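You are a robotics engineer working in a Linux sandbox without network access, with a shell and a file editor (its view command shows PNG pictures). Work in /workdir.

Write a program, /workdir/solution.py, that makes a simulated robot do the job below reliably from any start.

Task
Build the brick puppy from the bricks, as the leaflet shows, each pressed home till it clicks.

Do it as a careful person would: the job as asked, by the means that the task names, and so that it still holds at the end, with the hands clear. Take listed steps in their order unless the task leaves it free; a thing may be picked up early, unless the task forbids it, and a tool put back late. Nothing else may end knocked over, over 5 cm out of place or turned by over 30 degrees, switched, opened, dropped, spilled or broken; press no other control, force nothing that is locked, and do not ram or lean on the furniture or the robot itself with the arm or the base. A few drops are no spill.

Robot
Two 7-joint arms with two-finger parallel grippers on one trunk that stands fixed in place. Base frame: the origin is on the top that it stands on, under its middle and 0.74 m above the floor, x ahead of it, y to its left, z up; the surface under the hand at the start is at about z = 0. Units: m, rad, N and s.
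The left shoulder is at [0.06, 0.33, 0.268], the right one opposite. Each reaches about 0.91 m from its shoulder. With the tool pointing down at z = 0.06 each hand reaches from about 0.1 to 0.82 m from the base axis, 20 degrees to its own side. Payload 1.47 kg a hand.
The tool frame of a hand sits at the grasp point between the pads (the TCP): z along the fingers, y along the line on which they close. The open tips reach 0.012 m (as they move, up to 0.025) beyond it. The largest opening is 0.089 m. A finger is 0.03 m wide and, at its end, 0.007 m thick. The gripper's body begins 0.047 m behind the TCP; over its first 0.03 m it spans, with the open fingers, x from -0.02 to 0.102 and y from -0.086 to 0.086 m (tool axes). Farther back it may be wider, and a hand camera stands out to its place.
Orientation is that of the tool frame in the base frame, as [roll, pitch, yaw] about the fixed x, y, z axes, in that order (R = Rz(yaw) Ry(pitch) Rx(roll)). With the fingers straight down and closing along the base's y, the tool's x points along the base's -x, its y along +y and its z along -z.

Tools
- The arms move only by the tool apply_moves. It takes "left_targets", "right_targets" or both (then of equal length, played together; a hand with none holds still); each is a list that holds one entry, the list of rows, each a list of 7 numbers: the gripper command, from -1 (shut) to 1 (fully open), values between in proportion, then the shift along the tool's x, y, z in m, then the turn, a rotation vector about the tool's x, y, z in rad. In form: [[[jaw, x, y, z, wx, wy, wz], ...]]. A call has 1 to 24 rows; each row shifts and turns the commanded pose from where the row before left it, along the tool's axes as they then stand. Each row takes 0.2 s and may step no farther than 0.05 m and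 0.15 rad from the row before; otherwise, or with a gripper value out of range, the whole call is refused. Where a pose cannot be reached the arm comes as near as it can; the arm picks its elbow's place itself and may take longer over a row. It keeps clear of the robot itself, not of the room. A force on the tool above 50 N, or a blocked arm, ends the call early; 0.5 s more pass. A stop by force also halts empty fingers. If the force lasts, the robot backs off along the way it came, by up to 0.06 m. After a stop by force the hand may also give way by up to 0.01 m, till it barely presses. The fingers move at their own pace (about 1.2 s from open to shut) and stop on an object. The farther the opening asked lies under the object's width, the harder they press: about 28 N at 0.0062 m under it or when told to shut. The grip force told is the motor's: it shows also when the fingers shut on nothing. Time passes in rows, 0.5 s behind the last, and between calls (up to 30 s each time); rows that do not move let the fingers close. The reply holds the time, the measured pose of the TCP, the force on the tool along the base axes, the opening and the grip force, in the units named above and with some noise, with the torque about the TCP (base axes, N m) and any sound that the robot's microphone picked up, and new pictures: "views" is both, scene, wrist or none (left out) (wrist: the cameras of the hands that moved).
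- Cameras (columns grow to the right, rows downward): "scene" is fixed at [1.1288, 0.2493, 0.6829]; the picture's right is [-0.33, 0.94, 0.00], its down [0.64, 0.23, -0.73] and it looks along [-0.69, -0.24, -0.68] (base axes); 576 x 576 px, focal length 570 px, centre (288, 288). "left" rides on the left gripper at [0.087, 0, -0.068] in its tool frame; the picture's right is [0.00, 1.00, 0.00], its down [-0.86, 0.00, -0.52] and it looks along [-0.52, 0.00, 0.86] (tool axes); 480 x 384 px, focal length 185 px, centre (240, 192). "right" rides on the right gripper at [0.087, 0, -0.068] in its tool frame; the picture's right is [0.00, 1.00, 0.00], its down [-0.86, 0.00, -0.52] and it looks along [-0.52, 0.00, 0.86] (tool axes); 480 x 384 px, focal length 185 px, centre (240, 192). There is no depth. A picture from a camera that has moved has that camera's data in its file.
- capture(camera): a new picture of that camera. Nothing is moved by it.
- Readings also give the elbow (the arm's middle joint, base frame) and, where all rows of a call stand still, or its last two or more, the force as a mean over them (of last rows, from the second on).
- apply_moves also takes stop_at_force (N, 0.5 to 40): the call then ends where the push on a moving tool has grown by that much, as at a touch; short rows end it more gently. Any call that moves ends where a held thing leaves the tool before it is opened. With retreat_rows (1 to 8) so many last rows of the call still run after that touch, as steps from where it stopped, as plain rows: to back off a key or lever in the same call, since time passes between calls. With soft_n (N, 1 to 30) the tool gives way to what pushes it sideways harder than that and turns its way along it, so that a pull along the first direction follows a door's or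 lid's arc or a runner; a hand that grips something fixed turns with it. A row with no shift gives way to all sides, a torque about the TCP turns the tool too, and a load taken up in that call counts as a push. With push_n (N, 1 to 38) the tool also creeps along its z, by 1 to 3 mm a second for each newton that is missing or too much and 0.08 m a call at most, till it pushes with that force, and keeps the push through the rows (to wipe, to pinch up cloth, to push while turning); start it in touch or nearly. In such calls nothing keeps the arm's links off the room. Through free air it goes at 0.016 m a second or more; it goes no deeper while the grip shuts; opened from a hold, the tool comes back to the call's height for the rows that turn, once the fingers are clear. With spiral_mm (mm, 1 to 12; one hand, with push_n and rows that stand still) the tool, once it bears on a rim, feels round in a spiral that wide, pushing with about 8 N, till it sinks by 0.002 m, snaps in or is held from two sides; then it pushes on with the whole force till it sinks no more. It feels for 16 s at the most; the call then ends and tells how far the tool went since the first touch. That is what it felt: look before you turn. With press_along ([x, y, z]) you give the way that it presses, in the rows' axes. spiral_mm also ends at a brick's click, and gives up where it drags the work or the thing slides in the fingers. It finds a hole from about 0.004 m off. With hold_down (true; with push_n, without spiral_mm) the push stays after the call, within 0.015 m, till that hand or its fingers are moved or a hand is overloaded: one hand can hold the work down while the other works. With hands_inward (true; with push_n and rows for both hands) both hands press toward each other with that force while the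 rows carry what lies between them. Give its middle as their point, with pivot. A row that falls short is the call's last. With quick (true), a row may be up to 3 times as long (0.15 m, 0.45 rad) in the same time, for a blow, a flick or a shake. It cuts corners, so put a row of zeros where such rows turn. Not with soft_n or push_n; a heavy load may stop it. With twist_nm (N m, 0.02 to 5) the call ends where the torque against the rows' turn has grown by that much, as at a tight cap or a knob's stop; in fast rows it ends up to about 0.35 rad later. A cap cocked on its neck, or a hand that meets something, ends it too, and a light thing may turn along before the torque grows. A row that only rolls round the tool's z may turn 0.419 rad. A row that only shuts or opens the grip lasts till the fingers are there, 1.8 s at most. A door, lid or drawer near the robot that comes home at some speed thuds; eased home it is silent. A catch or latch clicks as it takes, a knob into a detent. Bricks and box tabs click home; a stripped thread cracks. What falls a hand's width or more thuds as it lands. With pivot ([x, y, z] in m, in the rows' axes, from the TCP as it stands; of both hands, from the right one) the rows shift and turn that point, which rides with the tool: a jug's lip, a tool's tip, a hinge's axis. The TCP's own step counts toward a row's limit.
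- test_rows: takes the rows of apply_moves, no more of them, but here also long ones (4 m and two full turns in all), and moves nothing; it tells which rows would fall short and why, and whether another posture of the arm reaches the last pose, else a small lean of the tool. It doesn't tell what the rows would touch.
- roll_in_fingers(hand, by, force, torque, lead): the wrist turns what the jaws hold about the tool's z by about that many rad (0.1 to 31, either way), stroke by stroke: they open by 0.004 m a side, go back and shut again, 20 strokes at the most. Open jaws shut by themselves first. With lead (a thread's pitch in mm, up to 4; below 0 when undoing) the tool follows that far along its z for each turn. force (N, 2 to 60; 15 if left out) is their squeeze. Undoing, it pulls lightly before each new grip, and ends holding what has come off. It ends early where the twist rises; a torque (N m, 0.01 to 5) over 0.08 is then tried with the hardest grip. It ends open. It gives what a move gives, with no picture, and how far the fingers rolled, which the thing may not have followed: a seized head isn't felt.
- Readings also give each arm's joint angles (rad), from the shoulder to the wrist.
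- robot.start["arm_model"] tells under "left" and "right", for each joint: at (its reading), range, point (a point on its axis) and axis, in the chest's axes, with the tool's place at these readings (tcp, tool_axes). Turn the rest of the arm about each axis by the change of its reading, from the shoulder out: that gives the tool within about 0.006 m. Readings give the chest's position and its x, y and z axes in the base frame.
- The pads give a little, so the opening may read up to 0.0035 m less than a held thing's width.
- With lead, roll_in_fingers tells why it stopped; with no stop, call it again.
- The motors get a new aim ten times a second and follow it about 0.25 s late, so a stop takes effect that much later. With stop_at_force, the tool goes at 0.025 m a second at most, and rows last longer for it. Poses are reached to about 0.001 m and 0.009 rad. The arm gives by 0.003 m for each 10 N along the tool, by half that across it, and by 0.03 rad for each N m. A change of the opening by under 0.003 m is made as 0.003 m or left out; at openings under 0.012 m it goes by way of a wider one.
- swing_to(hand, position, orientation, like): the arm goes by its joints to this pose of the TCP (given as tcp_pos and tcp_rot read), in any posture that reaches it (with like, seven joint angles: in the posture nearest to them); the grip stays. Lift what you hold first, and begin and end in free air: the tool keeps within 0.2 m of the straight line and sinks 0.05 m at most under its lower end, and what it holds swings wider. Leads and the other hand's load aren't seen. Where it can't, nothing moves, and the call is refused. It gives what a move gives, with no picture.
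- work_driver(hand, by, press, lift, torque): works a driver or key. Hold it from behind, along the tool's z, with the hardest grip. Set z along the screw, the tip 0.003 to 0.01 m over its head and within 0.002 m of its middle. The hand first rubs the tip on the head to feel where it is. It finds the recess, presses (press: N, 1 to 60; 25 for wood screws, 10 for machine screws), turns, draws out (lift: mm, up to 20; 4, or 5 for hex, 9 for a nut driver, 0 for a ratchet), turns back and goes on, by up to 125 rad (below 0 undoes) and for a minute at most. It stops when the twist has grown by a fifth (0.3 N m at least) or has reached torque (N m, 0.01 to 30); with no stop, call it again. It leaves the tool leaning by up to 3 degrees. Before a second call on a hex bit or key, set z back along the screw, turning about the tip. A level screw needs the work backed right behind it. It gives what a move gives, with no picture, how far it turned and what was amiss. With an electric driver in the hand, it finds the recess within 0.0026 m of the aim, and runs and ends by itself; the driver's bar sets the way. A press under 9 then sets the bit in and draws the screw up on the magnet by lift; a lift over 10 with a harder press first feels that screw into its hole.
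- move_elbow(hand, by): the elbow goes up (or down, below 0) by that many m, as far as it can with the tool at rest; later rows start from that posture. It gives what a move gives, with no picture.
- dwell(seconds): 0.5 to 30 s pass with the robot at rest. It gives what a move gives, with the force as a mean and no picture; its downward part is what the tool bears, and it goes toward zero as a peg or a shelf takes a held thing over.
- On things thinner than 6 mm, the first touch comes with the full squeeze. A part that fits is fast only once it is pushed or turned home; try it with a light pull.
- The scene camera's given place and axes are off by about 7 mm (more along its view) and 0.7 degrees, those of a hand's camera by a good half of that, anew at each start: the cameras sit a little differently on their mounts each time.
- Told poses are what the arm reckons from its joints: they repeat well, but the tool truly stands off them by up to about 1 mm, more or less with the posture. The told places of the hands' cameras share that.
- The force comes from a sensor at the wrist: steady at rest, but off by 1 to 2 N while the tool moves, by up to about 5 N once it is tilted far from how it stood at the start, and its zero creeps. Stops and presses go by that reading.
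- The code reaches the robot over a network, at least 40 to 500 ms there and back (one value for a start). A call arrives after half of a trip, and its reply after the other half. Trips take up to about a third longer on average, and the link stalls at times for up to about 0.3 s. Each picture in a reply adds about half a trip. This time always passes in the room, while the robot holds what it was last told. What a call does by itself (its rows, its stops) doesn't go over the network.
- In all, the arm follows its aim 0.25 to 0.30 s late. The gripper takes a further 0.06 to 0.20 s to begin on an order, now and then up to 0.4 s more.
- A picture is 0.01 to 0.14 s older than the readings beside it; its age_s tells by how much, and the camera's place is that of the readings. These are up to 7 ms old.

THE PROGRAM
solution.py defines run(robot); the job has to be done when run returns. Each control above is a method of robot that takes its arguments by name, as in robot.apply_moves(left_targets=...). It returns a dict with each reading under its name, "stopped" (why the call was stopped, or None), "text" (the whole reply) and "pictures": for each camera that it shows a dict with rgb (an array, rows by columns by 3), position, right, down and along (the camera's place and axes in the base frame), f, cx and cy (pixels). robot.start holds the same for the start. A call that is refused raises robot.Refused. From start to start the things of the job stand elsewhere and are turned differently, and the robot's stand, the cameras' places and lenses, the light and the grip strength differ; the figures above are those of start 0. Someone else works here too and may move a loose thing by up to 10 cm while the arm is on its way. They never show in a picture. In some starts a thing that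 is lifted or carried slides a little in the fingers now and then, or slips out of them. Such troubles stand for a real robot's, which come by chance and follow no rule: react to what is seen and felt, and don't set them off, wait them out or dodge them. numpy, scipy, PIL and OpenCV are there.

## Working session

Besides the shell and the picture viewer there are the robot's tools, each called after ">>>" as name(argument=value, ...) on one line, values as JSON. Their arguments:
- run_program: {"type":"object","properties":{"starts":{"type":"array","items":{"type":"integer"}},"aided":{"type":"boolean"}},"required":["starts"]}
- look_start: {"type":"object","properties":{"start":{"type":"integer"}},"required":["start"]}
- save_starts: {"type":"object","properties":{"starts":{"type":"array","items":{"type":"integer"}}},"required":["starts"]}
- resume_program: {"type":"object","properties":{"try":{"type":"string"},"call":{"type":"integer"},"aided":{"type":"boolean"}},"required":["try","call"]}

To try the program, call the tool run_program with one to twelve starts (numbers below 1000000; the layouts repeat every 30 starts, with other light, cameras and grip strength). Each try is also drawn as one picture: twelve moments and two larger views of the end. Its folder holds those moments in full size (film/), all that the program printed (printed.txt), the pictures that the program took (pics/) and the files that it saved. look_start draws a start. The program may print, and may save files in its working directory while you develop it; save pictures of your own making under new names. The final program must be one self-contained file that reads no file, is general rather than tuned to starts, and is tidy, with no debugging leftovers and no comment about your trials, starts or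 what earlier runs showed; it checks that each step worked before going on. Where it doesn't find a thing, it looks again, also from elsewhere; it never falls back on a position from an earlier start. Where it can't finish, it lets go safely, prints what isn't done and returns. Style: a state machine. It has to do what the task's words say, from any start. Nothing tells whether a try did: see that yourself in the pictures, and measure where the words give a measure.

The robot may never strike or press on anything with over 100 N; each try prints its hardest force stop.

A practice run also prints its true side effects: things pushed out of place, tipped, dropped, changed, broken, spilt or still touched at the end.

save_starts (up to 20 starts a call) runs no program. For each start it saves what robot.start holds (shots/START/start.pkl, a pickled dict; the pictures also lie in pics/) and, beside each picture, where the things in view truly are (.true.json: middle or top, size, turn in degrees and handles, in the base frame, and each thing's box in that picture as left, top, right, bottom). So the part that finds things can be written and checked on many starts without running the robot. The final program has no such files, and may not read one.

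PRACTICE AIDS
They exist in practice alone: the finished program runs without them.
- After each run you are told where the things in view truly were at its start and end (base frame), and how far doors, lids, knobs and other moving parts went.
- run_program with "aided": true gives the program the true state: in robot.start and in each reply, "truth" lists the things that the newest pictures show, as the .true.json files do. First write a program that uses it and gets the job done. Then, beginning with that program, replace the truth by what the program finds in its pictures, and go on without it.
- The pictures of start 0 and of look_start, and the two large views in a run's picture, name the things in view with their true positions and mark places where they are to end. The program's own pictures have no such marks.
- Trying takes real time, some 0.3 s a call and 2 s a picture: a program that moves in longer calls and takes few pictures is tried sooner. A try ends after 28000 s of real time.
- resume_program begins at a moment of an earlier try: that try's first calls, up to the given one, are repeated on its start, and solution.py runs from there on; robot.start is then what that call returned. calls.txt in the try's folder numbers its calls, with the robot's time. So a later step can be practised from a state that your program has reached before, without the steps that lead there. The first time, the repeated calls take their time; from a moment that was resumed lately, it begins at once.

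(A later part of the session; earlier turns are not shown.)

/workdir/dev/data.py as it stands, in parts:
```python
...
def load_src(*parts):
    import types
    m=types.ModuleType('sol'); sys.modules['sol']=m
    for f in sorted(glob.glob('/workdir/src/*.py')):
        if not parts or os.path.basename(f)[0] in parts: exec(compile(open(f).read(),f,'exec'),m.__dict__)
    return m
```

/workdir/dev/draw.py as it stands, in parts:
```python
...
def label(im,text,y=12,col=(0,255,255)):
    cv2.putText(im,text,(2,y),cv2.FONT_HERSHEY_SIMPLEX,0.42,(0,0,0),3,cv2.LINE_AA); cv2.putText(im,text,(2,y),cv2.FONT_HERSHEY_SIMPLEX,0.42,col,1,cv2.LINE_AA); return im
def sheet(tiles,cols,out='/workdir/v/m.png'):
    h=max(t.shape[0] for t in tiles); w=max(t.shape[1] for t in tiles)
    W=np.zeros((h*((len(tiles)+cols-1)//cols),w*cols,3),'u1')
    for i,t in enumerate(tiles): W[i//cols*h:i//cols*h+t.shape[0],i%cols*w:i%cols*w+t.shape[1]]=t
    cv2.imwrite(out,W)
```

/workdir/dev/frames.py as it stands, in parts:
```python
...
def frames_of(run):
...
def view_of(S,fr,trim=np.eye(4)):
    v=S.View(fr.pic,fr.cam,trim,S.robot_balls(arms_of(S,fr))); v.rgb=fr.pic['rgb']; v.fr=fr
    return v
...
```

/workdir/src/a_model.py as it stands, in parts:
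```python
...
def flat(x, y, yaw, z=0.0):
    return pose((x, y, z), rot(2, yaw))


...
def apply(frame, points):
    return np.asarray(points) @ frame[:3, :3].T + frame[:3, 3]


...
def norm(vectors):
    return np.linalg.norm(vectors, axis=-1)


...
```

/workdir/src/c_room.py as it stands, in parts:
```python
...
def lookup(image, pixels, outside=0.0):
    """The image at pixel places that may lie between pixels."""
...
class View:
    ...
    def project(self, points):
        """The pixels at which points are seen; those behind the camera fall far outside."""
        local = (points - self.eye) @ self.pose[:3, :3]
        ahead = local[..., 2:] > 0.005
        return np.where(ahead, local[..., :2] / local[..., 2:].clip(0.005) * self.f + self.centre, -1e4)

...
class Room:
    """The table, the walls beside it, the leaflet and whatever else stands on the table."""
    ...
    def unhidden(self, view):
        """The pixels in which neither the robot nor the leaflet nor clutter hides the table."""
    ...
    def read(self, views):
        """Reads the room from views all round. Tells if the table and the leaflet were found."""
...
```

```bash
cd /workdir && cat src/g_job.py
```

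```text
# ----------------------------------------------------------------------------------------------
# The job
# ----------------------------------------------------------------------------------------------

SURVEY_HEIGHT = 0.36
ALIGN_HEIGHT = 0.009        # of a part over its home, before it is lowered onto the studs
NEIGHBOUR_GAP = 0.003       # kept from a part beside its place on the way down
HELD_FORCE, TOP_FORCE = 18, 30
FINE = np.array([0.0004, 0.0004, 0.0015])
SEAT_TRIALS = 0.001 * np.array([(0, 0, 0), (0, 0, 0), (1, 0, 0), (-1, 0, 0), (0, 1, 0), (0, -1, 0), (2, 0, 0), (-2, 0, 0)])
SHUT_TIPS = 0.004            # the opening for pressing with the finger tips
SETBACKS_ALLOWED = 14


class State(Enum):
    SURVEY = auto()         # look all round from high up
    CHOOSE = auto()         # choose a piece, an arm and a grip for the next step
    SEARCH = auto()         # look elsewhere for what is missing
    CALIBRATE = auto()      # find how the hand's camera sits on its mount
    DRAG_PLATE = auto()     # draw the base plate to where the arms can build on it
    APPROACH = auto()       # go over the piece and look at it closely
    GRASP = auto()
    SET_DOWN = auto()       # put the piece on the table for a better grip
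    CARRY = auto()
    ALIGN = auto()          # bring the part just over its studs
    PRESS = auto()          # press it home in the fingers
    PRESS_TOP = auto()      # press it home with the finger tips
    CHECK = auto()          # let go and look at the result
    RECOVER = auto()        # free the hand after something went wrong
    FINISH = auto()
    DONE = auto()


class Job:
    """The state machine. Each state is a method of the same name that returns the next state."""

    def __init__(self, robot):
        self.arms = [Arm(robot, hand) for hand in ('left', 'right')]
        self.world = World(self.arms)
        self.planner = Planner(self.arms, self.world)
        self.arm = self.plan = self.goal = self.sights = self.trouble = None
        self.last_seen = np.zeros(3)
        self.setbacks = self.seatings = self.rounds = 0

    def run(self):
        state = State.SURVEY
        while state is not State.DONE:
            state = getattr(self, state.name.lower())()

    @property
    def step(self):
        return LEAFLET_STEPS[len(self.world.built)]

    @property
    def load(self):
        return self.plan.piece.part, self.plan.grip

    @property
    def holding(self):
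        return self.arm.jaw == -1 and self.arm.opening > 0.012

    def setback(self, trouble, then=State.RECOVER):
        self.trouble = trouble
        self.setbacks += 1
        return then if self.setbacks <= SETBACKS_ALLOWED else State.FINISH

    def survey(self):
        for arm in self.arms:
            arm.raise_elbow()
            arm.set_jaws(WIDEST)
            arm.rise(SURVEY_HEIGHT + 0.02 * self.setbacks - arm.tool[2, 3])
        views = []
        for arm in self.arms:
            views.append(self.world.look(arm))
            turn = -np.sign(arm.joints[6]) * QUARTER
            for _ in range(3):
                joints = np.r_[arm.joints[:6], np.clip(wrap(arm.joints[6] + turn), -3, 3)]
                if self.planner.travel(arm, joints):
                    views.append(self.world.look(arm))
        if not self.world.survey(views):
            return self.setback('the table or the leaflet was not found',
                                State.SURVEY if self.setbacks < 2 else State.FINISH)
        return State.CHOOSE

    def choose(self):
        if len(self.world.built) == len(LEAFLET_STEPS):
            return State.FINISH
        self.rounds += 1
        if self.rounds > 60:
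            return self.setback(f'no good grip on the {self.step.part.name}', State.FINISH)
        if self.world.plate is None:
            return State.SEARCH
        if not self.planner.buildable():
            return State.DRAG_PLATE
        self.plan = self.planner.fetch(self.step)
        if not self.plan:
            return State.SEARCH
        self.arm, self.sights = self.plan.pick.arm, None
        self.last_seen = self.plan.piece.pose[:3, 3]
        return State.APPROACH if self.arm.hand in self.world.trims else State.CALIBRATE

    def search(self):
        wanted = BASE if self.world.plate is None else self.step.part
        if self.sights is None:
            self.sights = self.world.likely_places(wanted, self.last_seen)
        while self.sights:
            reach = self.planner.viewpoint(*self.sights.pop(0))
            if reach and self.planner.travel(reach.arm, reach.joints):
                self.world.scan(self.world.look(reach.arm))
                return State.CHOOSE
        return self.setback(f'the {wanted.name} was not found in reach', State.FINISH)

    def calibrate(self):
        plate, views = self.world.plate, []
        self.arm.set_jaws(WIDEST)
        for heading in yaw_of(plate) + 0.6 + QUARTER * np.arange(4):
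            reach = self.planner.viewpoint(plate[:3, 3], self.world.structure_height() + 0.09,
                                           [self.arm], [heading])
            if reach and self.planner.travel(self.arm, reach.joints):
                views.append(self.world.look(self.arm))
        if not self.world.calibrate(self.arm.hand, views):
            return self.setback('the base plate was not seen clearly', State.CHOOSE)
        return State.CHOOSE

    def drag_plate(self):
        touch, shift = self.planner.plate_drag()
        if touch is None:
            return self.setback('the base plate is out of reach', State.FINISH)
        arm = self.arm = touch.arm
        if arm.hand not in self.world.trims:
            return State.CALIBRATE
        arm.set_jaws(SHUT_TIPS)
        if not (self.planner.travel(arm, touch.joints) and arm.slide(touch.goal, 0.005, touch=5)
                and arm.feel_down(0.014)):
            self.planner.shunned += [(arm, touch.goal)] * 2
            return self.setback('the base plate could not be drawn into reach')
        arm.shift(-0.002 * Z)
        arm.shift(shift, 0.006)
        self.world.plate = shifted(self.world.plate, shift)
        return State.RECOVER

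    def approach(self):
        arm, pick = self.arm, self.plan.pick
        arm.set_jaws(self.plan.width + JAW_MARGIN)
        if not self.planner.travel(arm, pick.joints):
            self.planner.shunned += [(arm, pick.goal)] * 2
            return self.setback(f'no way to the {self.step.part.name}')
        view = self.world.look(arm)
        self.world.scan(view)
        plan = self.world.plate is not None and self.planner.fetch(self.step)
        if (not plan or plan.pick.arm is not arm or plan.piece.view is not view
                or abs(plan.pick.joints - arm.joints).max() > 0.35 or apart(plan.pick.goal, arm.tool) > 0.02):
            return State.CHOOSE
        self.plan = plan
        return State.GRASP

    def grasp(self):
        arm, plan, part = self.arm, self.plan, self.plan.piece.part
        goal = plan.pick.goal
        self.planner.shunned.append((arm, goal))
        arm.set_jaws(plan.width + JAW_MARGIN)
        if not (arm.slide(shifted(goal, (LOOSE_HEIGHT + 0.01) * Z)) and
                arm.slide(shifted(goal, 0.003 * Z), 0.005, touch=6)):
            return self.setback(f'something is in the way at the {part.name}')
        if part.height < BRICK_HEIGHT:
            if not arm.feel_down(0.014):
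                return self.setback('the table was not felt')
            lift = tip_height(part) + tip_depth(plan.width, plan.lean) - tip_depth(arm.opening, plan.lean)
            goal = shifted(goal, (arm.tool[2, 3] + lift - goal[2, 3]) * Z)
        arm.settle(goal, (0.0012, 0.0012, 0.0006))
        arm.set_jaws(0)
        if not self.holding or not (plan.stopover or abs(arm.opening - plan.width) < 0.004):
            return self.setback(f'the {part.name} was not gripped squarely')
        if not plan.stopover:
            grip = self.world.gripped(self.world.look(arm), part, plan.pick.goal @ plan.grip)
            if grip is None:
                return self.setback(f'the {part.name} is not between the fingers')
            plan.grip = grip
        self.world.pieces.remove(plan.piece)
        self.planner.shunned.pop()
        arm.rise(CARRY_HEIGHT + 0.005)
        return State.SET_DOWN if plan.stopover else State.CARRY

    def set_down(self):
        arm, plan = self.arm, self.plan
        there = (self.holding and self.planner.travel(arm, plan.stopover.joints, self.load)
                 and arm.slide(shifted(plan.stopover.goal, 0.012 * Z)))
        if not (there and self.holding and arm.feel_down(0.02)):
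            return self.setback(f'the {plan.piece.part.name} could not be set down')
        arm.set_jaws(plan.width + JAW_MARGIN)
        self.world.expect(plan.piece.part, arm.tool @ plan.grip)
        arm.rise(LOOK_HEIGHT)
        self.world.scan(self.world.look(arm))
        return State.CHOOSE

    def carry(self):
        arm, name = self.arm, self.step.part.name
        for _ in range(4):
            put = self.holding and self.planner.put(arm, self.step, self.plan.grip)
            if not (put and self.planner.travel(arm, put.joints, self.load) and self.holding):
                return self.setback(f'the {name} did not get to its place')
            goal = self.measure()
            if goal is None:
                return self.setback(f'the {name} or its place was not seen')
            if apart(goal, arm.tool) < 0.012 and norm(turn_between(arm.tool, goal)) < 0.2:
                self.goal, self.seatings = goal, 0
                return State.ALIGN
        return self.setback('the base plate keeps moving')

    def measure(self):
        """Looks at the held part and the plate. Gives the tool pose that has the part at home."""
        view = self.world.look(self.arm)
        grip = self.world.held(view, *self.load)
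        if grip is None or not self.world.find_plate(view, self.load):
            return None
        self.plan.grip = grip
        held = view.tool @ grip
        home = min(self.step.part.alike(self.world.plate @ self.step.place),
                   key=lambda frame: norm(turn_between(held, frame)))
        return home @ inverse(held) @ self.arm.tool

    def align(self):
        arm, name = self.arm, self.step.part.name
        aside = NEIGHBOUR_GAP * self.world.away_from_neighbour(self.step)
        if arm.tool[2, 3] > self.goal[2, 3] + 0.02:
            if not (arm.slide(shifted(self.goal, aside + (LOOSE_HEIGHT + 0.006) * Z)) and
                    arm.slide(shifted(self.goal, aside + ALIGN_HEIGHT * Z), 0.005, touch=5)):
                return self.setback(f'something is in the way of the {name}')
        for _ in range(4):
            arm.settle(shifted(self.goal, ALIGN_HEIGHT * Z), FINE)
            self.goal = self.measure() if self.holding else None
            if self.goal is None:
                return self.setback(f'the {name} or its place was not seen')
            if apart(self.goal, arm.tool) > 0.012:
                arm.rise(CARRY_HEIGHT)
                return self.setback('the base plate was moved', State.CARRY)
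            if apart(self.goal, arm.tool) < 0.0006 and norm(turn_between(arm.tool, self.goal)) < 0.025:
                break
        return State.PRESS

    def press(self):
        arm, part = self.arm, self.step.part
        arm.settle(shifted(self.goal, ALIGN_HEIGHT * Z + arm.tool[:3, :3] @ SEAT_TRIALS[self.seatings]), FINE)
        if arm.feel_down(ALIGN_HEIGHT + 0.002) and arm.tool[2, 3] - self.goal[2, 3] < STUD_HEIGHT + 0.003:
            sunk = arm.press(HELD_FORCE)
            if arm.clicks:
                return State.CHECK
            if sunk > 0.0012:
                return State.PRESS_TOP
        self.seatings += 1
        arm.rise(ALIGN_HEIGHT - STUD_HEIGHT)
        if self.seatings == len(SEAT_TRIALS) or not self.holding:
            return self.setback(f'the {part.name} does not click home')
        self.goal = self.measure()
        return State.ALIGN if self.goal is not None else self.setback(f'the {part.name} was not seen')

    def press_top(self):
        arm, part = self.arm, self.step.part
        arm.set_jaws(2 * PITCH + JAW_MARGIN)
        top = self.goal @ self.plan.grip @ pose(part.full_height * Z)
        over = pose(top[:3, 3] + (tip_reach(0) + ALIGN_HEIGHT) * Z, self.goal[:3, :3])
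        arm.slide(shifted(over, 0.004 * Z))
        arm.set_jaws(SHUT_TIPS)
        arm.settle(over, 0.0012)
        if arm.feel_down(ALIGN_HEIGHT + 0.002):
            arm.press(TOP_FORCE)
        arm.rise(0.01)
        return State.CHECK if arm.clicks else self.setback(f'the {part.name} does not click home')

    def check(self):
        arm, step = self.arm, self.step
        arm.set_jaws(2 * PITCH + JAW_MARGIN)
        arm.rise(CARRY_HEIGHT + 0.01)
        if not self.world.confirm(self.world.look(arm), step):
            return self.setback(f'the {step.part.name} is not in its place')
        self.setbacks = self.rounds = 0
        self.planner.shunned.clear()
        return State.CHOOSE

    def recover(self):
        arm = self.arm
        self.last_seen = arm.tool[:3, 3]
        if self.holding and self.plan.piece not in self.world.pieces:
            arm.rise(max(0.0, self.world.structure_height() + CARRY_HEIGHT - arm.tool[2, 3]))
            self.plan.stopover = self.planner.stopover(self.plan, self.plan.lean, self.step)
            return State.SET_DOWN if self.plan.stopover else State.FINISH
        if arm.jaw == -1:
            arm.set_jaws(self.plan.width + JAW_MARGIN)
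        arm.rise(max(0.0, self.world.structure_height() + LOOK_HEIGHT + 0.02 - arm.tool[2, 3]))
        self.world.scan(self.world.look(arm))
        return State.CHOOSE

    def finish(self):
        if self.arm and self.holding:
            self.arm.slide(shifted(self.arm.tool, (0.02 - self.arm.tool[2, 3]) * Z), touch=3)
            self.arm.set_jaws(self.plan.width + JAW_MARGIN)
        for arm in self.arms:
            if arm.tool[2, 3] < 0.25:
                arm.rise(0.06)
        left = LEAFLET_STEPS[len(self.world.built):]
        if left:
            print(f'Not done, as {self.trouble}. Still to put on: '
                  + ', '.join(f'{step.part.name} (step {step.number})' for step in left) + '.')
        else:
            print('The puppy is built.')
        return State.DONE


def run(robot):
    Job(robot).run()
```

```bash
cd /workdir && cat dev/trace.py dev/wrap.py dev/replay.py dev/frames.py dev/draw.py dev/nv.sh dev/mock.py dev/truthworld.py
```

```text
# ---- development: state trace ----
def _traced(self):
    state = State.SURVEY
    while state is not State.DONE:
        n = len(self.world.built)
        note('STATE', state.name, n, LEAFLET_STEPS[n].part.name if n < 14 else '', 'cpu %.0f' % _time.process_time(),
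             ('RELAY lean %.2f' % self.plan.lean) if state is State.GRASP and self.plan.stopover else '')
        state = getattr(self, state.name.lower())()


def _setback(self, trouble, then=State.RECOVER, _old=Job.setback):
    note('SETBACK', trouble)
    print('setback at call', self.arms[0].robot.count, ':', trouble)
    return _old(self, trouble, then)


Job.run, Job.setback = _traced, _setback


# ---- development wrapper (not part of the final program) ----
import pickle as _pickle, time as _time, traceback as _traceback
np.set_printoptions(precision=4, suppress=True, linewidth=160)
_LOG = []


def note(*a):
    text = ' '.join(map(str, a))
    _LOG.append(('note', text, None))
    with open('notes.txt', 'a') as f:
        f.write(text + '\n')


def _strip(reply):
    if not isinstance(reply, dict):
        return reply
    r = dict(reply)
    r['pictures'] = {k: {a: b for a, b in p.items() if a != 'rgb'} for k, p in (reply.get('pictures') or {}).items()}
    return r


class _Recorder:
    def __init__(self, robot):
        self._robot, self.start, self.Refused = robot, robot.start, robot.Refused
        self.last = robot.start
        self.count = 0
        _LOG.append(('start', {}, _strip(robot.start)))

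    def __getattr__(self, name):
        method = getattr(self._robot, name)

        def call(**kw):
            self.count += 1
            try:
                reply = method(**kw)
            except self.Refused as e:
                _LOG.append((name, kw, str(e)))
                note('  #%d REFUSED' % self.count, name, e)
                raise
            _LOG.append((name, kw, _strip(reply)))
            self.last = reply
            hand = kw.get('hand') or kw.get('camera') or ('left' if 'left_targets' in kw else 'right')
            extra = [l[:200] for l in reply['text'].split('\n') if not l.startswith(('time', 'left', 'right', 'chest'))]
            opts = {k: v for k, v in kw.items() if k in ('stop_at_force', 'push_n')}
            if hand + '_tcp_pos' in reply:
                note('  #%d' % self.count, name[:5], hand, reply.get('time'), opts or '', reply[hand + '_tcp_pos'], 'F', reply[hand + '_ft_force'],
                     'w', reply[hand + '_grip_width'], extra or '')
            else:
                note('  #%d' % self.count, name, hand, extra)
            return reply
        return call


_run = run


def run(robot):
    t0 = _time.time()
    try:
        _run(_Recorder(robot))
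    finally:
        _pickle.dump(_LOG, open('log.pkl', 'wb'))
        print('real %.0f s, cpu %.0f s' % (_time.time() - t0, _time.process_time()))
"""Runs the perception over the pictures of a recorded (aided) try."""
import sys; sys.path.insert(0,'/workdir/dev')
from frames import *; from draw import *
import time
S=load_src('a','b','c','d','e')
def score(W,f,known):
    "compare the world's pieces with the last known truth"
    txt=[]; used=set()
    for p in W.pieces:
        near=[k for k,(q,fr) in enumerate(known) if S.apart(fr,p.pose)<.025]
        if not near: txt.append('FALSE %s at %s d%.2f'%(p.part.name,p.pose[:2,3].round(2),p.doubt)); continue
        q,fr=known[near[0]]; used.add(near[0])
        if q is not p.part: txt.append('%s->%s d%.2f'%(q.name,p.part.name,p.doubt))
        elif S.tilt_of(p.pose)>.1: txt.append('%s TUMBLED d%.2f'%(q.name,p.doubt))
        elif abs(S.wrap(S.yaw_of(fr)-S.yaw_of(p.pose),q.period))>.25: txt.append('%s yaw d%.2f'%(q.name,p.doubt))
    return txt+['MISSING %s'%q.name for k,(q,fr) in enumerate(known) if k not in used]
def replay(run,verbose=True):
    F=frames_of(run); W=S.World(None); V=[]; grip=None; stats=dict(grip=[],held=[],conf=[],absent=[],plate=[]); before=[]
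    known=[(getattr(S,NAMES[t['name']]),S.flat(*t['centre'][:2],np.radians(t['yaw']))) for t in layout(int(run.split('start')[1])) if t['name'] in NAMES and 'base' not in t['name']]
    for i,f in enumerate(F):
        if f.state=='START': continue
        v=view_of(S,f,W.trims.get(f.cam,np.eye(4))); T=things(S,f); name=os.path.basename(f.file); nxt=F[i+1].state if i+1<len(F) else None
        step=S.LEAFLET_STEPS[f.n]; t0=time.time()
        known=[(q,fr) for q,fr in known if any(S.apart(fr,g)<.01 and g[2,3]<.004 for p,g,t in T) or S.share_seen(v,v.clear,q,fr)<.5]
        known=[(q,fr) for q,fr in known if not any(S.apart(fr,g)<.02 for p,g,t in T)]+[(p,g) for p,g,t in T if p is not S.BASE and g[2,3]<.004]
        PT=[g for p,g,t in T if p is S.BASE]
        if f.state in ('SURVEY','CALIBRATE'):
            V.append(v)
            if nxt!=f.state:
                ok=W.survey(V) if f.state=='SURVEY' else W.calibrate(f.cam,V); V=[]
                print(name,f.state,ok,'%.1fs'%(time.time()-t0),None if W.plate is None or not PT else (W.plate[:2,3]-PT[0][:2,3])*1e3,score(W,f,known) if f.state=='SURVEY' else '')
        elif f.state in ('APPROACH','RECOVER','SET_DOWN','SEARCH'):
            W.scan(v); now=score(W,f,known)
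            if now!=before and verbose: print(name,f.state,f.n,now)
            before=now
            if nxt=='GRASP' and not any(p.view is v and p.part is step.part for p in W.pieces): print(name,'   TARGET NOT SEEN',step.part.name)
        elif f.state=='GRASP':
            piece=min([p for p in W.pieces if p.part is step.part],key=lambda p:S.apart(p.pose,v.tool),default=None)
            if piece is None: print(name,'no piece'); grip=None; continue
            grip=W.gripped(v,step.part,piece.pose); stats['grip'].append(W.last); W.pieces.remove(piece)
            if grip is None: print(name,'   GRIP REJECTED',W.last)
        elif f.state in ('CARRY','ALIGN','PRESS') and grip is not None and not (run=='015_start32' and f.n==13):
            if f.n==0 and f.state=='CARRY': pass
            g=W.held(v,step.part,grip); stats['held'].append(W.last)
            if g is None or abs(W.last[3])>1 or W.last[2]>.15*W.last[1]+10: print(name,'   HELD',np.round(W.last,2),g is not None and ((g-grip)[:3,3]*1e3).round(1))
            P=W.find_plate(v,[(step.part,v.tool@grip)])
            if P is None: print(name,'   PLATE NOT SEEN')
            elif PT: stats['plate'].append(S.apart(P,PT[0])*1e3)
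        elif f.state=='CHECK':
            if f.n==0:
                g=[g for p,g,t in T if p is step.part and g[2,3]>.004][0]; W.plate=min(S.BASE.alike(W.plate),key=lambda P:S.apart(P@step.place,g))
            W.last=None; ok=W.confirm(v,step)
            if W.last: stats['conf'].append(W.last)
            if not ok: print(name,'   NOT CONFIRMED',step.part.name,W.last); W.built.append(step)
            if f.n<13:
                W.last=None
                if W.confirm(v,S.LEAFLET_STEPS[f.n+1]): print(name,'   ABSENT CONFIRMED',np.round(W.last,2)); W.built.pop()
                if W.last: stats['absent'].append(W.last)
    for k,a in stats.items():
        if a: print('  ',k,np.percentile(a,[0,50,100],axis=0).T.round(2).tolist())
if __name__=='__main__':
    for run in sys.argv[1:]: print('==',run); t=time.time(); replay(run); print('%.0fs'%(time.time()-t))
"""All wrist pictures of a recorded run, with the job's state and the truth."""
from data import *
from types import SimpleNamespace as NS
def frames_of(run):
    log=load_log(run); start=log[0][2]; last=start; state=('START',0); out=[]; call=0
    for name,kw,r in log:
        if name=='note':
            if kw.startswith('STATE'): state=(kw.split()[1],int(kw.split()[2]))
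            continue
        if name!='start': call+=1
        if not isinstance(r,dict): continue
        if 'left_tcp_pos' in r: last=r
        for cam,p in r['pictures'].items():
            if cam=='scene': continue
            out.append(NS(run=run,cam=cam,pic=p,truth=r.get('truth'),reading=last,state=state[0],n=state[1],call=call,start=start,file=p['file']))
    return out
class FakeRobot:
    def __init__(s,start): s.start=start
def arms_of(S,fr):
    arms=[S.Arm(FakeRobot(fr.start),h) for h in ('left','right')]
    for a in arms: a._read(fr.reading)
    return arms
def view_of(S,fr,trim=np.eye(4)):
    v=S.View(fr.pic,fr.cam,trim,S.robot_balls(arms_of(S,fr))); v.rgb=fr.pic['rgb']; v.fr=fr
    return v
def things(S,fr):
    out=[]
    for t in fr.truth or []:
        if t['name'] in NAMES:
            part=getattr(S,NAMES[t['name']]); c=t['centre']
            out.append((part,S.flat(c[0],c[1],np.radians(t['yaw']),c[2]-part.full_height/2),t))
    return out
import cv2, numpy as np
def overlay(view, sets, box=None, k=4, gamma=0.75):
    "sets: list of (pixels, bgr)"
    x0,y0,x1,y1=box or (0,0,480,384)
    im=(255*(view.rgb[y0:y1,x0:x1,::-1]/255.)**gamma).astype('u1'); im=cv2.resize(im,None,fx=k,fy=k,interpolation=cv2.INTER_CUBIC)
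    for px,col in sets:
        for u,v in px:
            c=(int(round(((u-x0+.5)*k-.5)*16)),int(round(((v-y0+.5)*k-.5)*16)))
            if abs(c[0])<1e6 and abs(c[1])<1e6: cv2.circle(im,c,16,col,-1,cv2.LINE_AA,4)
    return im
def label(im,text,y=12,col=(0,255,255)):
    cv2.putText(im,text,(2,y),cv2.FONT_HERSHEY_SIMPLEX,0.42,(0,0,0),3,cv2.LINE_AA); cv2.putText(im,text,(2,y),cv2.FONT_HERSHEY_SIMPLEX,0.42,col,1,cv2.LINE_AA); return im
def sheet(tiles,cols,out='/workdir/v/m.png'):
    h=max(t.shape[0] for t in tiles); w=max(t.shape[1] for t in tiles)
    W=np.zeros((h*((len(tiles)+cols-1)//cols),w*cols,3),'u1')
    for i,t in enumerate(tiles): W[i//cols*h:i//cols*h+t.shape[0],i%cols*w:i%cols*w+t.shape[1]]=t
    cv2.imwrite(out,W)
#!/bin/bash
# nv.sh run from to : compact notes between two calls
awk -v a=$2 -v b=$3 '/^  #/{n=substr($1,2)+0} n>=a && n<=b' /workdir/runs/$1*/notes.txt | sed 's/apply //; s/\["stopped in row \([0-9]*\)[^:]*: \(.\{0,45\}\).*/STOP \1 \2/; s/the force on the tool changed by as much as w/touch/; s/{.stop_at_force.: \([0-9]*\)}/t\1/; s/ cpu [0-9]*//; s/,//g; s/right/R/; s/left/L/; s/0\.\([0-9]\{3\}\)/.\1/g' | cut -c1-170
"""A kinematic stand-in for the robot, to exercise the planner and the state machine."""
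from data import *
import time
S=load_src()
notes=[]
S.note=lambda *a: notes.append(' '.join(map(str,a))); S._time=time
exec(open('/workdir/dev/truthworld.py').read(),S.__dict__); exec(open('/workdir/dev/trace.py').read(),S.__dict__)
TABLES=pickle.load(open('/workdir/dev/tables.pkl','rb'))
R=S.Rotation
class Mock:
    class Refused(Exception): pass
    def __init__(s,i):
        s.start=shot(i%40 if i<40 else i%30); s.count=0; s.swings=0; s.path=0
        s.ch={h:S.Chain(h,s.start['arm_model'][h]['range']) for h in ('left','right')}
        s.q={h:np.array(s.start[h+'_joint angles']) for h in s.ch}; s.w={h:0.0888 for h in s.ch}; s.held={h:None for h in s.ch}
        s.things=[[p,S.shifted(f,-f[2,3]*S.Z)] for p,f,t in S._things(layout(i))]; s.heard=''; s.qlog=[]
        f,h,L=TABLES[i%30]; rng=np.random.default_rng(i); plate=[t for t in s.things if t[0] is S.BASE][0]
        if i>=40: s.things=[plate]
        for part in S.PARTS:
            while sum(t[0] is part for t in s.things)<sum(st.part is part for st in S.LEAFLET_STEPS):
                p=np.r_[rng.uniform(-0.06,0.86),rng.uniform(-0.7,0.74),0]; d=[S.norm(p[:2]-(0.06,y)) for y in (.33,-.33)]
                if (abs(S.apply(S.inverse(f),p)[:2])<(0.65,0.39)).all() and 0.11<min(d)<0.85 and S.norm(p)>0.095 and S.leaflet_gap(p,L)>0.04 and S.apply(S.inverse(L),p)[1]<0 and S.box_gap(p,*S.BASE.box(plate[1]))>0.04 and all(S.norm(p-t[1][:3,3])>0.06 for t in s.things) and S.norm(p-plate[1][:3,3])<0.5 and (p[0]>0.05 or S.norm(p)>0.15):
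                    s.things.append([part,S.flat(p[0],p[1],rng.uniform(-3.14,3.14))])
    def ik(s,h,T):
        q=s.q[h].copy()
        for _ in range(6):
            F=s.ch[h].tool(q); e=np.r_[T[:3,3]-F[:3,3],F[:3,:3]@S.turn_between(F,T)]
            if np.linalg.norm(e)<1e-5: break
            J=[]
            for k in range(7):
                G=s.ch[h].tool(q+1e-5*np.eye(7)[k]); J.append(np.r_[G[:3,3]-F[:3,3],F[:3,:3]@S.turn_between(F,G)]/1e-5)
            J=np.array(J).T; q=q+J.T@np.linalg.solve(J@J.T+1e-6*np.eye(6),e)
            q=q.clip(*s.ch[h].limits.T)
        s.q[h]=q
    def reply(s,stopped=None):
        r={'stopped':stopped,'text':s.heard,'pictures':{'left':1,'right':1}}; s.heard=''; s.count+=1
        for h in s.ch:
            T=s.ch[h].tool(s.q[h])
            if s.held[h]: s.held[h][0][1]=T@s.held[h][1]
            r.update({h+'_tcp_pos':T[:3,3],h+'_tcp_rot':R.from_matrix(T[:3,:3]).as_euler('xyz'),h+'_joint angles':s.q[h],h+'_ft_force':[0,0,0],h+'_grip_width':s.w[h]})
        return r
    def move_elbow(s,hand,by): return s.reply()
    def swing_to(s,hand,position,orientation,like):
        s.swings+=1; s.q[hand]=np.array(like); return s.reply()
    def apply_moves(s,views,stop_at_force=None,push_n=None,soft_n=None,**kw):
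        h=list(kw)[0].split('_')[0]; rows=np.array(kw[h+'_targets'][0]); T=s.ch[h].tool(s.q[h])
        assert len(rows)<=24 and S.norm(rows[:,1:4]).max()<=0.05 and S.norm(rows[:,4:]).max()<=0.15, rows
        want=(rows[0,0]+1)/2*0.0888
        if s.held[h]:
            if want>s.w[h]:
                t=s.held[h][0]; s.held[h]=None; s.w[h]=want
                if S.box_gap(t[1][:3,3]*[1,1,0],*S.BASE.box([f for p,f in s.things if p is S.BASE][0]))>0.01: t[1]=S.flat(*t[1][:2,3],S.yaw_of(t[1]))
        elif want==0:
            tip=S.apply(T,(0,0,0.02)); t=min(s.things[1:] if s.things[0][0] is S.BASE else [t for t in s.things if t[0] is not S.BASE],key=lambda t:S.norm(t[1][:3,3]-tip))
            if S.norm(t[1][:3,3]-tip)<0.03: s.held[h]=(t,S.inverse(T)@t[1]); s.w[h]=np.ptp(S.apply(t[1],t[0].corners)@T[:3,1])
            else: s.w[h]=0
        else: s.w[h]=want
        if not stop_at_force and len(rows)==3 and 0.0029<rows[:,3].sum()<0.0031 and sys._getframe(4).f_code.co_name=='press':
            s.heard='heard: click'
        if sys._getframe(4).f_code.co_name=='drag_plate' and S.norm(rows[0,1:3])>0.002:
            for t in s.things:
                if t[0] is S.BASE or t[1][2,3]>0.004: t[1]=S.shifted(t[1],T[:3,:3]@rows[:,1:4].sum(0))
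            print('drag',T[:3,:3]@rows[:,1:4].sum(0))
        for k,row in enumerate(rows):
            T=T@S.twist(row[1:])
            if stop_at_force==3 and k==6: s.ik(h,T); return s.reply('stopped')
        s.ik(h,T); return s.reply()
class MockWorld(S.TruthWorld):
    def look(self,arm):
        m=arm.robot; v=type('V',(),{})(); arm.picture(); v.tool=arm.tool; m.pics=getattr(m,'pics',0)+1
        v.truth=[(p,f.copy(),{'tilt':0}) for p,f in m.things]; return v
    def survey(self,views):
        f,h,L=TABLES[self.arms[0].robot.layout]; r=self.room
        back=f[:2,1]@f[:2,3]+h[1]; h=np.array([0.7,0.44]); r.table=(f,h); r.leaflet=L
        r.walls=[(f[:2,1],back-0.005),(f[:2,0],f[:2,0]@f[:2,3]+0.82),(-f[:2,0],-f[:2,0]@f[:2,3]+0.82)]
        self.scan(views[0]); return True
    def scan(self,view,prune=False):
        self.find_plate(view); self.pieces=[S.Piece(p,S.shifted(f,-f[2,3]*S.Z),view) for p,f,t in view.truth if p is not S.BASE and f[2,3]<0.004]
S.World=MockWorld
if __name__=='__main__':
    for i in map(int,sys.argv[1:]):
        notes.clear(); m=Mock(i); m.layout=i%30; t=time.time()
        job=S.Job(m); job.run()
        st=[n for n in notes if n.startswith('STATE')]
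        print(i,'built',len(job.world.built),'calls',m.count,'swings',m.swings,'pics',m.pics,'cal',list(job.world.trims),'approaches',sum('APPROACH' in n for n in st),[n.split(' cpu')[0][12:]+n[-5:] for n in st if 'RELAY' in n],'%.0f s'%(time.time()-t),flush=True)
        open(f'/tmp/mock{i}.txt','w').write('\n'.join(notes))


# ---- development: perception replaced by the truth ----
_NAMES = {'green base plate': BASE, 'white two-by-two brick': WHITE, 'orange two-by-two brick': ORANGE, 'brown two-by-three brick': BROWN3, 'brown two-by-two brick': BROWN2,
          'white two-by-two sloped brick': TAIL, 'red two-by-two building plate': COLLAR, 'brown two-by-four brick': BROWN4, 'black two-by-four brick': BLACK4,
          'beige two-by-two sloped brick': SNOUT, 'brown two-by-two building tile': TILE}


def _things(truth):
    things = truth if isinstance(truth, list) else truth.get('things', [])
    out = []
    for t in things:
        part = _NAMES.get(t['name'])
        if part:
            c = np.array(t['centre'], float)
            out.append((part, flat(c[0], c[1], np.radians(t['yaw']), c[2] - part.full_height / 2), t))
    return out


class TruthWorld(World):
    def look(self, arm):
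        view = super().look(arm)
        view.truth = _things(arm.robot.last['truth'])
        return view

    def survey(self, views):
        if not self.room.read(views):
            return False
        for view in views:
            self.scan(view, False)
        return True

    def scan(self, view, prune=True):
        self.find_plate(view)
        clear = self.room.unhidden(view)
        for piece in list(self.pieces):
            if prune and lookup(clear, view.project(piece.pose[None, :3, 3]))[0] > 0.9 and norm(piece.pose[:3, 3] - view.eye) < 0.4:
                self.pieces.remove(piece)
        for part, frame, t in view.truth:
            if part is BASE or frame[2, 3] > 0.004:
                continue
            if t['tilt'] > 10:
                note('TILTED', t)
                continue
            frame[2, 3] = 0
            self.pieces = [p for p in self.pieces if apart(p.pose, frame) > 0.02] + [Piece(part, frame, view)]

    def find_plate(self, view, load=None):
        for part, frame, t in view.truth:
            if part is BASE:
                frame[2, 3] = 0
                self.plate = frame if self.plate is None else min(BASE.alike(frame), key=lambda f: norm(turn_between(f, self.plate)))
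                return True
        return False

    def calibrate(self, hand, views):
        self.trims[hand] = np.eye(4)
        return True

    def gripped(self, view, part, frame):
        return self.held(view, part, inverse(view.tool) @ frame)

    def held(self, view, part, grip):
        guess = view.tool @ grip
        near = [(f, t) for p, f, t in view.truth if p is part and norm(f[:3, 3] - guess[:3, 3]) < 0.02]
        if not near:
            return None
        frame = min(part.alike(near[0][0]), key=lambda f: norm(turn_between(f, guess)))
        new = inverse(view.tool) @ frame
        note('HELD', part.name, (new[:3, 3] * 1000).round(1), 'tilt', near[0][1]['tilt'], 'SLID' if norm(new[:3, 3] - grip[:3, 3]) > 0.0018 else '')
        return pose(new[:3, 3], grip[:3, :3])

    def confirm(self, view, step):
        self.find_plate(view)
        home = self.plate @ step.place
        ok = any(p is step.part and norm(f[:3, 3] - home[:3, 3]) < 0.0025 for p, f, t in view.truth)
        if ok:
            self.built.append(step)
        return ok


World = TruthWorld
```

```bash
cd /workdir && for r in 015_start33; do grep -n "click" runs/$r/notes.txt | cut -c1-200 | head -20; done; n=$(grep -n "STATE PRESS " runs/015_start33/notes.txt | sed -n 3p | cut -d: -f1); sed -n "$n,$((n+32))p" runs/015_start33/notes.txt | cut -c1-170
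```

```text
128:  #106 apply left 140.0  [0.3181, -0.0808, 0.0393] F [-0.8, 0.9, 14.9] w 0.0315 ['heard: click']
181:  #143 apply left 187.0  [0.3114, -0.0152, 0.0394] F [-0.4, -0.7, 10.0] w 0.0315 ['heard: click']
242:  #191 apply left 237.7  [0.3065, 0.0309, 0.0398] F [-0.9, -0.4, 16.8] w 0.0315 ['heard: click']
293:  #229 apply left 281.2  [0.3162, -0.07, 0.0583] F [0.3, -1.5, 8.2] w 0.0315 ['heard: click']
327:  #253 apply left 312.2  [0.3098, -0.0209, 0.0584] F [-0.4, -0.8, 7.9] w 0.0315 ['heard: click']
430:  #334 apply left 407.5  [0.3123, -0.0465, 0.0777] F [-0.3, 0.3, 13.1] w 0.0315 ['heard: click']
479:  #371 apply left 452.2  [0.3157, -0.0773, 0.0778] F [-0.5, -0.6, 9.4] w 0.0315 ['heard: click']
551:  #427 apply left 540.0  [0.3084, -0.0126, 0.0776] F [-2.5, 0.3, 18.5] w 0.0315 ['heard: click']
618:  #478 apply left 603.6  [0.3153, -0.075, 0.0967] F [0.6, -0.9, 12.5] w 0.0315 ['heard: click']
652:  #502 apply left 638.3  [0.3074, -0.0102, 0.0908] F [0.4, 0.6, 11.1] w 0.0315 ['heard: click']
703:  #539 apply left 690.7  [0.3062, -0.011, 0.1028] F [-0.8, 0.6, 14.9] w 0.0315 ['heard: click']
765:  #588 apply left 743.0  [0.3045, -0.0254, 0.1217] F [-0.5, 0.2, 1.1] w 0.0315 ['heard: click']
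835:  #641 apply right 815.5  [0.3028, 0.0101, 0.1224] F [0.5, 0.0, 17.6] w 0.0315 ['heard: click']
881:  #676 apply right 862.2  [0.3056, -0.0251, 0.1397] F [-0.5, 0.4, 10.5] w 0.0 ['heard: click']
STATE PRESS 1 white 2x2 brick cpu 12 
  #140 apply left 183.4 {'stop_at_force': 3} [0.3116, -0.0155, 0.0425] F [-0.4, -0.2, 0.6] w 0.0315 ["stopped in row 9 (left hand): the force on the tool changed by as mu
  #141 apply left 184.6  [0.3115, -0.0153, 0.0424] F [-0.5, 0.5, 6.1] w 0.0315 
  #142 apply left 185.8  [0.3114, -0.0152, 0.0421] F [-1.4, -0.1, 9.3] w 0.0315 
  #143 apply left 187.0  [0.3114, -0.0152, 0.0394] F [-0.4, -0.7, 10.0] w 0.0315 ['heard: click']
  #144 apply left 188.5  [0.3107, -0.0146, 0.0394] F [-0.7, 0.3, 1.1] w 0.0315 
STATE CHECK 1 white 2x2 brick cpu 12 
  #145 apply left 189.9  [0.3117, -0.0155, 0.0392] F [-0.4, 0.0, 0.4] w 0.0456 
  #146 apply left 191.1  [0.3109, -0.0147, 0.0939] F [-0.2, -0.4, -0.2] w 0.0456 
  #147 apply left 191.9  [0.3109, -0.0147, 0.0949] F [-0.2, -0.1, -0.1] w 0.0456 
STATE CHOOSE 2 orange 2x2 brick cpu 12 
STATE APPROACH 2 orange 2x2 brick cpu 12 
  #148 swing right 193.9  [0.3363, -0.4469, 0.4477] F [0.0, -0.3, -0.4] w 0.0887 
  #149 swing left 195.2  [0.371, -0.0921, 0.106] F [0.3, 0.0, 0.0] w 0.0456 
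  #150 swing left 196.4  [0.4227, -0.1562, 0.1026] F [-0.4, 0.0, 0.1] w 0.0456 
  #151 apply left 197.2  [0.4228, -0.1559, 0.1029] F [-0.7, -0.2, -0.1] w 0.0456 
STATE GRASP 2 orange 2x2 brick cpu 12 
  #152 apply left 198.4  [0.4234, -0.1567, 0.0691] F [0.1, 0.0, 0.4] w 0.0456 
  #153 apply left 200.4 {'stop_at_force': 6} [0.4232, -0.1551, 0.0347] F [-0.1, -0.2, 0.0] w 0.0456 
  #154 apply left 201.2  [0.4222, -0.1561, 0.0331] F [-0.7, 0.2, -0.2] w 0.0456 
  #155 apply left 202.6  [0.4222, -0.1561, 0.0333] F [-0.5, 0.2, 0.0] w 0.0315 
  #156 apply left 203.4  [0.4222, -0.1561, 0.0333] F [-0.5, 0.1, 0.0] w 0.0315 
HELD orange 2x2 brick [-0.3 -0.2 32.8] tilt 0 
  #157 apply left 204.7  [0.4227, -0.1557, 0.0831] F [-0.4, -0.1, -0.1] w 0.0315 
STATE CARRY 2 orange 2x2 brick cpu 13 
  #158 swing left 206.1  [0.3717, -0.068, 0.0943] F [-0.1, 0.4, 0.3] w 0.0315 
  #159 swing left 207.4  [0.3055, 0.0317, 0.0839] F [-0.7, -0.5, 0.2] w 0.0315 
  #160 apply left 208.2  [0.3062, 0.0315, 0.084] F [-0.6, -0.1, 0.2] w 0.0315 
HELD orange 2x2 brick [-0.6 -0.3 32.7] tilt 0 
STATE ALIGN 2 orange 2x2 brick cpu 13 
  #161 apply left 209.1  [0.306, 0.0298, 0.071] F [-0.6, -0.1, 0.0] w 0.0315 
  #162 apply left 210.7 {'stop_at_force': 5} [0.3065, 0.0302, 0.0476] F [-0.5, 0.1, 0.2] w 0.0315 
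  #163 apply left 211.4  [0.3065, 0.0302, 0.0479] F [-0.7, 0.2, 0.2] w 0.0315 
```

```bash
cd /workdir && grep -n -A1 "STATE PRESS_TOP" runs/015_start3[234]/notes.txt runs/015_start51/notes.txt | grep -v "^--" | cut -c1-170; dev/nv.sh 015_start33 578 592; grep -c "STATE PRESS " runs/015*/notes.txt
```

```text
runs/015_start32/notes.txt:680:STATE PRESS_TOP 12 beige slope cpu 28 
runs/015_start32/notes.txt-681-  #512 apply left 674.6  [0.4035, 0.2147, 0.1228] F [-0.2, 0.1, -0.5] w 0.0464 
runs/015_start33/notes.txt:873:STATE PRESS_TOP 13 brown tile cpu 40 
runs/015_start33/notes.txt-874-  #669 apply right 852.0  [0.3051, -0.0262, 0.1383] F [-0.5, 0.2, -0.8] w 0.0456 
runs/015_start34/notes.txt:751:STATE PRESS_TOP 13 brown tile cpu 30 
runs/015_start34/notes.txt-752-  #571 apply left 1043.1  [0.4845, 0.1541, 0.1381] F [-0.2, -0.1, -0.2] w 0.0456 
runs/015_start51/notes.txt:567:STATE PRESS_TOP 8 white slope cpu 31 
runs/015_start51/notes.txt-568-  #422 apply right 620.5  [0.3196, 0.125, 0.0969] F [-0.6, -0.3, 0.0] w 0.0465 
runs/015_start51/notes.txt:695:STATE PRESS_TOP 11 black 2x4 brick cpu 35 
runs/015_start51/notes.txt-696-  #519 apply left 761.0  [0.2799, 0.1561, 0.121] F [0.6, 0.3, 1.0] w 0.0465 
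runs/015_start51/notes.txt:789:STATE PRESS_TOP 13 brown tile cpu 37 
runs/015_start51/notes.txt-790-  #591 apply left 861.9  [0.2791, 0.16, 0.1383] F [0.6, 0.6, 0.9] w 0.0459 
  #578 L 730.6  [.3062 -.025 .1302] F [0.0 0.3 0.4] w .0315 
  #579 L 731.4  [.3058 -.0266 .1316] F [-0.1 0.2 0.1] w .0315 
  #580 L 732.2  [.3061 -.0266 .1305] F [-0.3 0.2 0.3] w .0315 
  #581 L 734.6 t3 [.3065 -.0259 .1248] F [-0.5 0.1 0.5] w .0315 STOP 9 touch
  #582 L 735.8  [.306 -.0254 .1248] F [-0.3 0.9 5.9] w .0315 
  #583 L 737.0  [.306 -.0255 .1243] F [0.1 0.8 8.7] w .0315 
  #584 L 738.2  [.3057 -.0255 .122] F [-0.1 -0.8 10.0] w .0315 
  #585 L 739.4  [.3058 -.0257 .1219] F [-1.8 1.3 16.7] w .0315 
  #586 L 740.4  [.3057 -.0256 .1219] F [-0.9 0.8 17.8] w .0315 
  #587 L 741.2  [.3057 -.0256 .1219] F [0.0 0.1 18.9] w .0315 
  #588 L 743.0  [.3045 -.0254 .1217] F [-0.5 0.2 1.1] w .0315 ['heard: click']
STATE CHECK 11 black 2x4 brick 
  #589 L 744.4  [.305 -.026 .1217] F [-0.2 0.4 0.3] w .0456 
  #590 L 745.6  [.3045 -.0257 .1769] F [-0.5 0.1 0.5] w .0456 
  #591 L 746.4  [.3044 -.0257 .1765] F [-0.3 0.0 0.5] w .0456 
STATE CHOOSE 12 beige slope 
STATE APPROACH 12 beige slope 
  #592 swing L 751.5  [.4125 .4022 .348] F [-0.5 0.2 0.3] w .0456 
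runs/015_start32/notes.txt:23
runs/015_start33/notes.txt:17
runs/015_start34/notes.txt:18
runs/015_start51/notes.txt:16
```

```bash
cd /workdir && cat dev/data.py && python - <<'E'
import sys; sys.path.insert(0,'dev')
from data import *
import cv2
ims=[]
for i in (0,1,2,3,4,5):
    ims.append(cv2.resize(cv2.imread(f'shots/{i}/pics/000_scene.png'),(480,480)))
from draw import sheet
sheet(ims,3)
E
```

```text
"""Loading of saved starts and recorded runs."""
import pickle, glob, json, os, re, sys
import numpy as np, cv2
np.set_printoptions(precision=4, suppress=True, linewidth=170)
NAMES = {'green base plate':'BASE','white two-by-two brick':'WHITE','orange two-by-two brick':'ORANGE','brown two-by-three brick':'BROWN3','brown two-by-two brick':'BROWN2',
 'white two-by-two sloped brick':'TAIL','red two-by-two building plate':'COLLAR','brown two-by-four brick':'BROWN4','black two-by-four brick':'BLACK4','beige two-by-two sloped brick':'SNOUT','brown two-by-two building tile':'TILE'}
def shot(i): return pickle.load(open(f'/workdir/shots/{i}/start.pkl','rb'))
def layout(i):
    "true things of a layout"
    th={}
    for n in (i%30,i%30+30):
        for c in ['scene','left','right']:
            f=f'/workdir/shots/{n}/pics/000_{c}.true.json'
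            if os.path.exists(f):
                for t in json.load(open(f))['things']:
                    if all(np.linalg.norm(np.subtract(t['centre'],k[1]))>0.01 for k in th): th[(t['name'],tuple(t['centre']))]=t
    return list(th.values())
def load_log(run):
    "list of (name, kwargs, reply) with the pictures put back"
    d=run if os.path.isdir(run) else glob.glob(f'/workdir/runs/{run}*')[0]
    log=pickle.load(open(d+'/log.pkl','rb'))
    files={c:sorted(glob.glob(f'{d}/pics/*_{c}.png'),key=lambda f:int(os.path.basename(f).split('_')[0])) for c in ('scene','left','right')}
    for name,kw,r in log:
        if isinstance(r,dict):
            for c,p in r['pictures'].items():
                p['file']=files[c].pop(0); p['rgb']=cv2.imread(p['file'])[...,::-1].copy()
    return log
def load_src(*parts):
    import types
    m=types.ModuleType('sol'); sys.modules['sol']=m
    for f in sorted(glob.glob('/workdir/src/*.py')):
        if not parts or os.path.basename(f)[0] in parts: exec(compile(open(f).read(),f,'exec'),m.__dict__)
    return m
```

View /workdir/v/m.png

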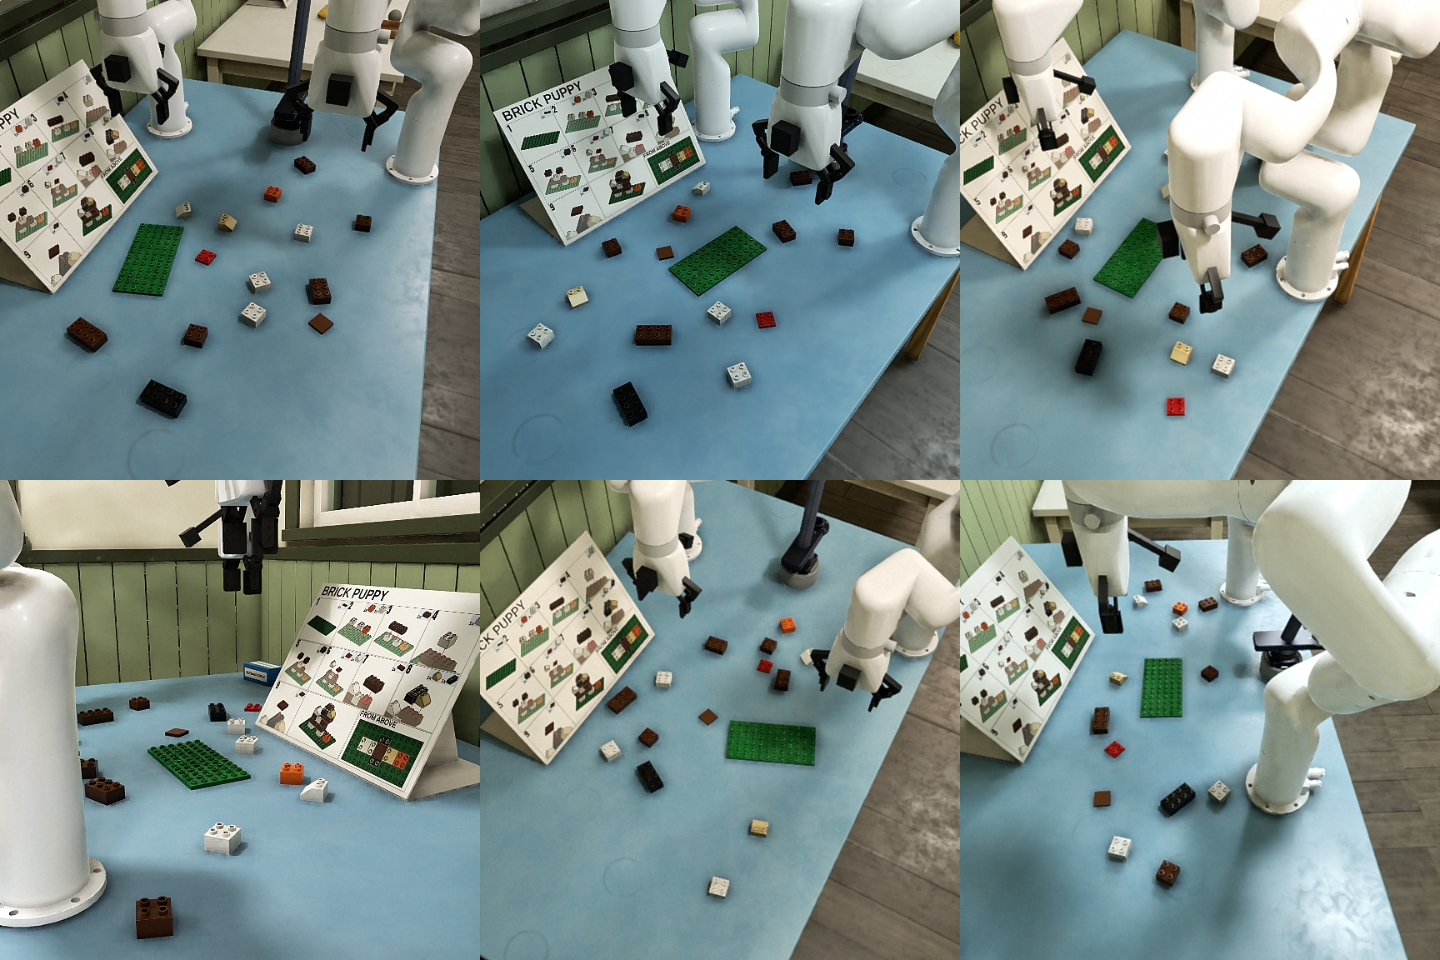

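```bash
cd /workdir && cat > dev/t_box.py <<'E'
import sys; sys.path.insert(0,'/workdir/dev')
from frames import *; from draw import *
S=load_src('a','b','c','d','e')
tiles=[]
for run in ['015_start32','015_start33','015_start34','015_start51','009_start30','010_start31']:
    try: F=frames_of(run)
    except Exception as e: print(run,e); continue
    V=[view_of(S,f) for f in F if f.state=='SURVEY'] or [view_of(S,f) for f in F[2:10]]
    r=S.Room(); print(run,r.read(V),len(V))
    fr,h=r.table
    if fr[:2,1]@r.leaflet[:2,1]<0: fr=fr@S.flat(0,0,np.pi)
    g=np.stack(np.meshgrid(np.arange(-.75,.75,.002),np.arange(.5,-.5,-.002),[0.]),-1)[:,:,0]
    P=S.apply(fr,g); num=0;den=0
    for v in V:
        px=v.project(P); w=S.lookup(r.unhidden(v),px)/S.norm(P-v.eye)**6
        num=num+S.lookup(v.colour,px)*w[...,None]; den=den+w
    im=(num/(den[...,None]+1e-9)*150).clip(0,255).astype('u1')[...,::-1].copy()
    tiles.append(label(im,run))
sheet(tiles,2)
E
OMP_NUM_THREADS=1 timeout 500 python dev/t_box.py
```

```text
015_start32 True 8
015_start33 True 8
015_start34 True 8
015_start51 True 8
009_start30 True 8
010_start31 True 8
```

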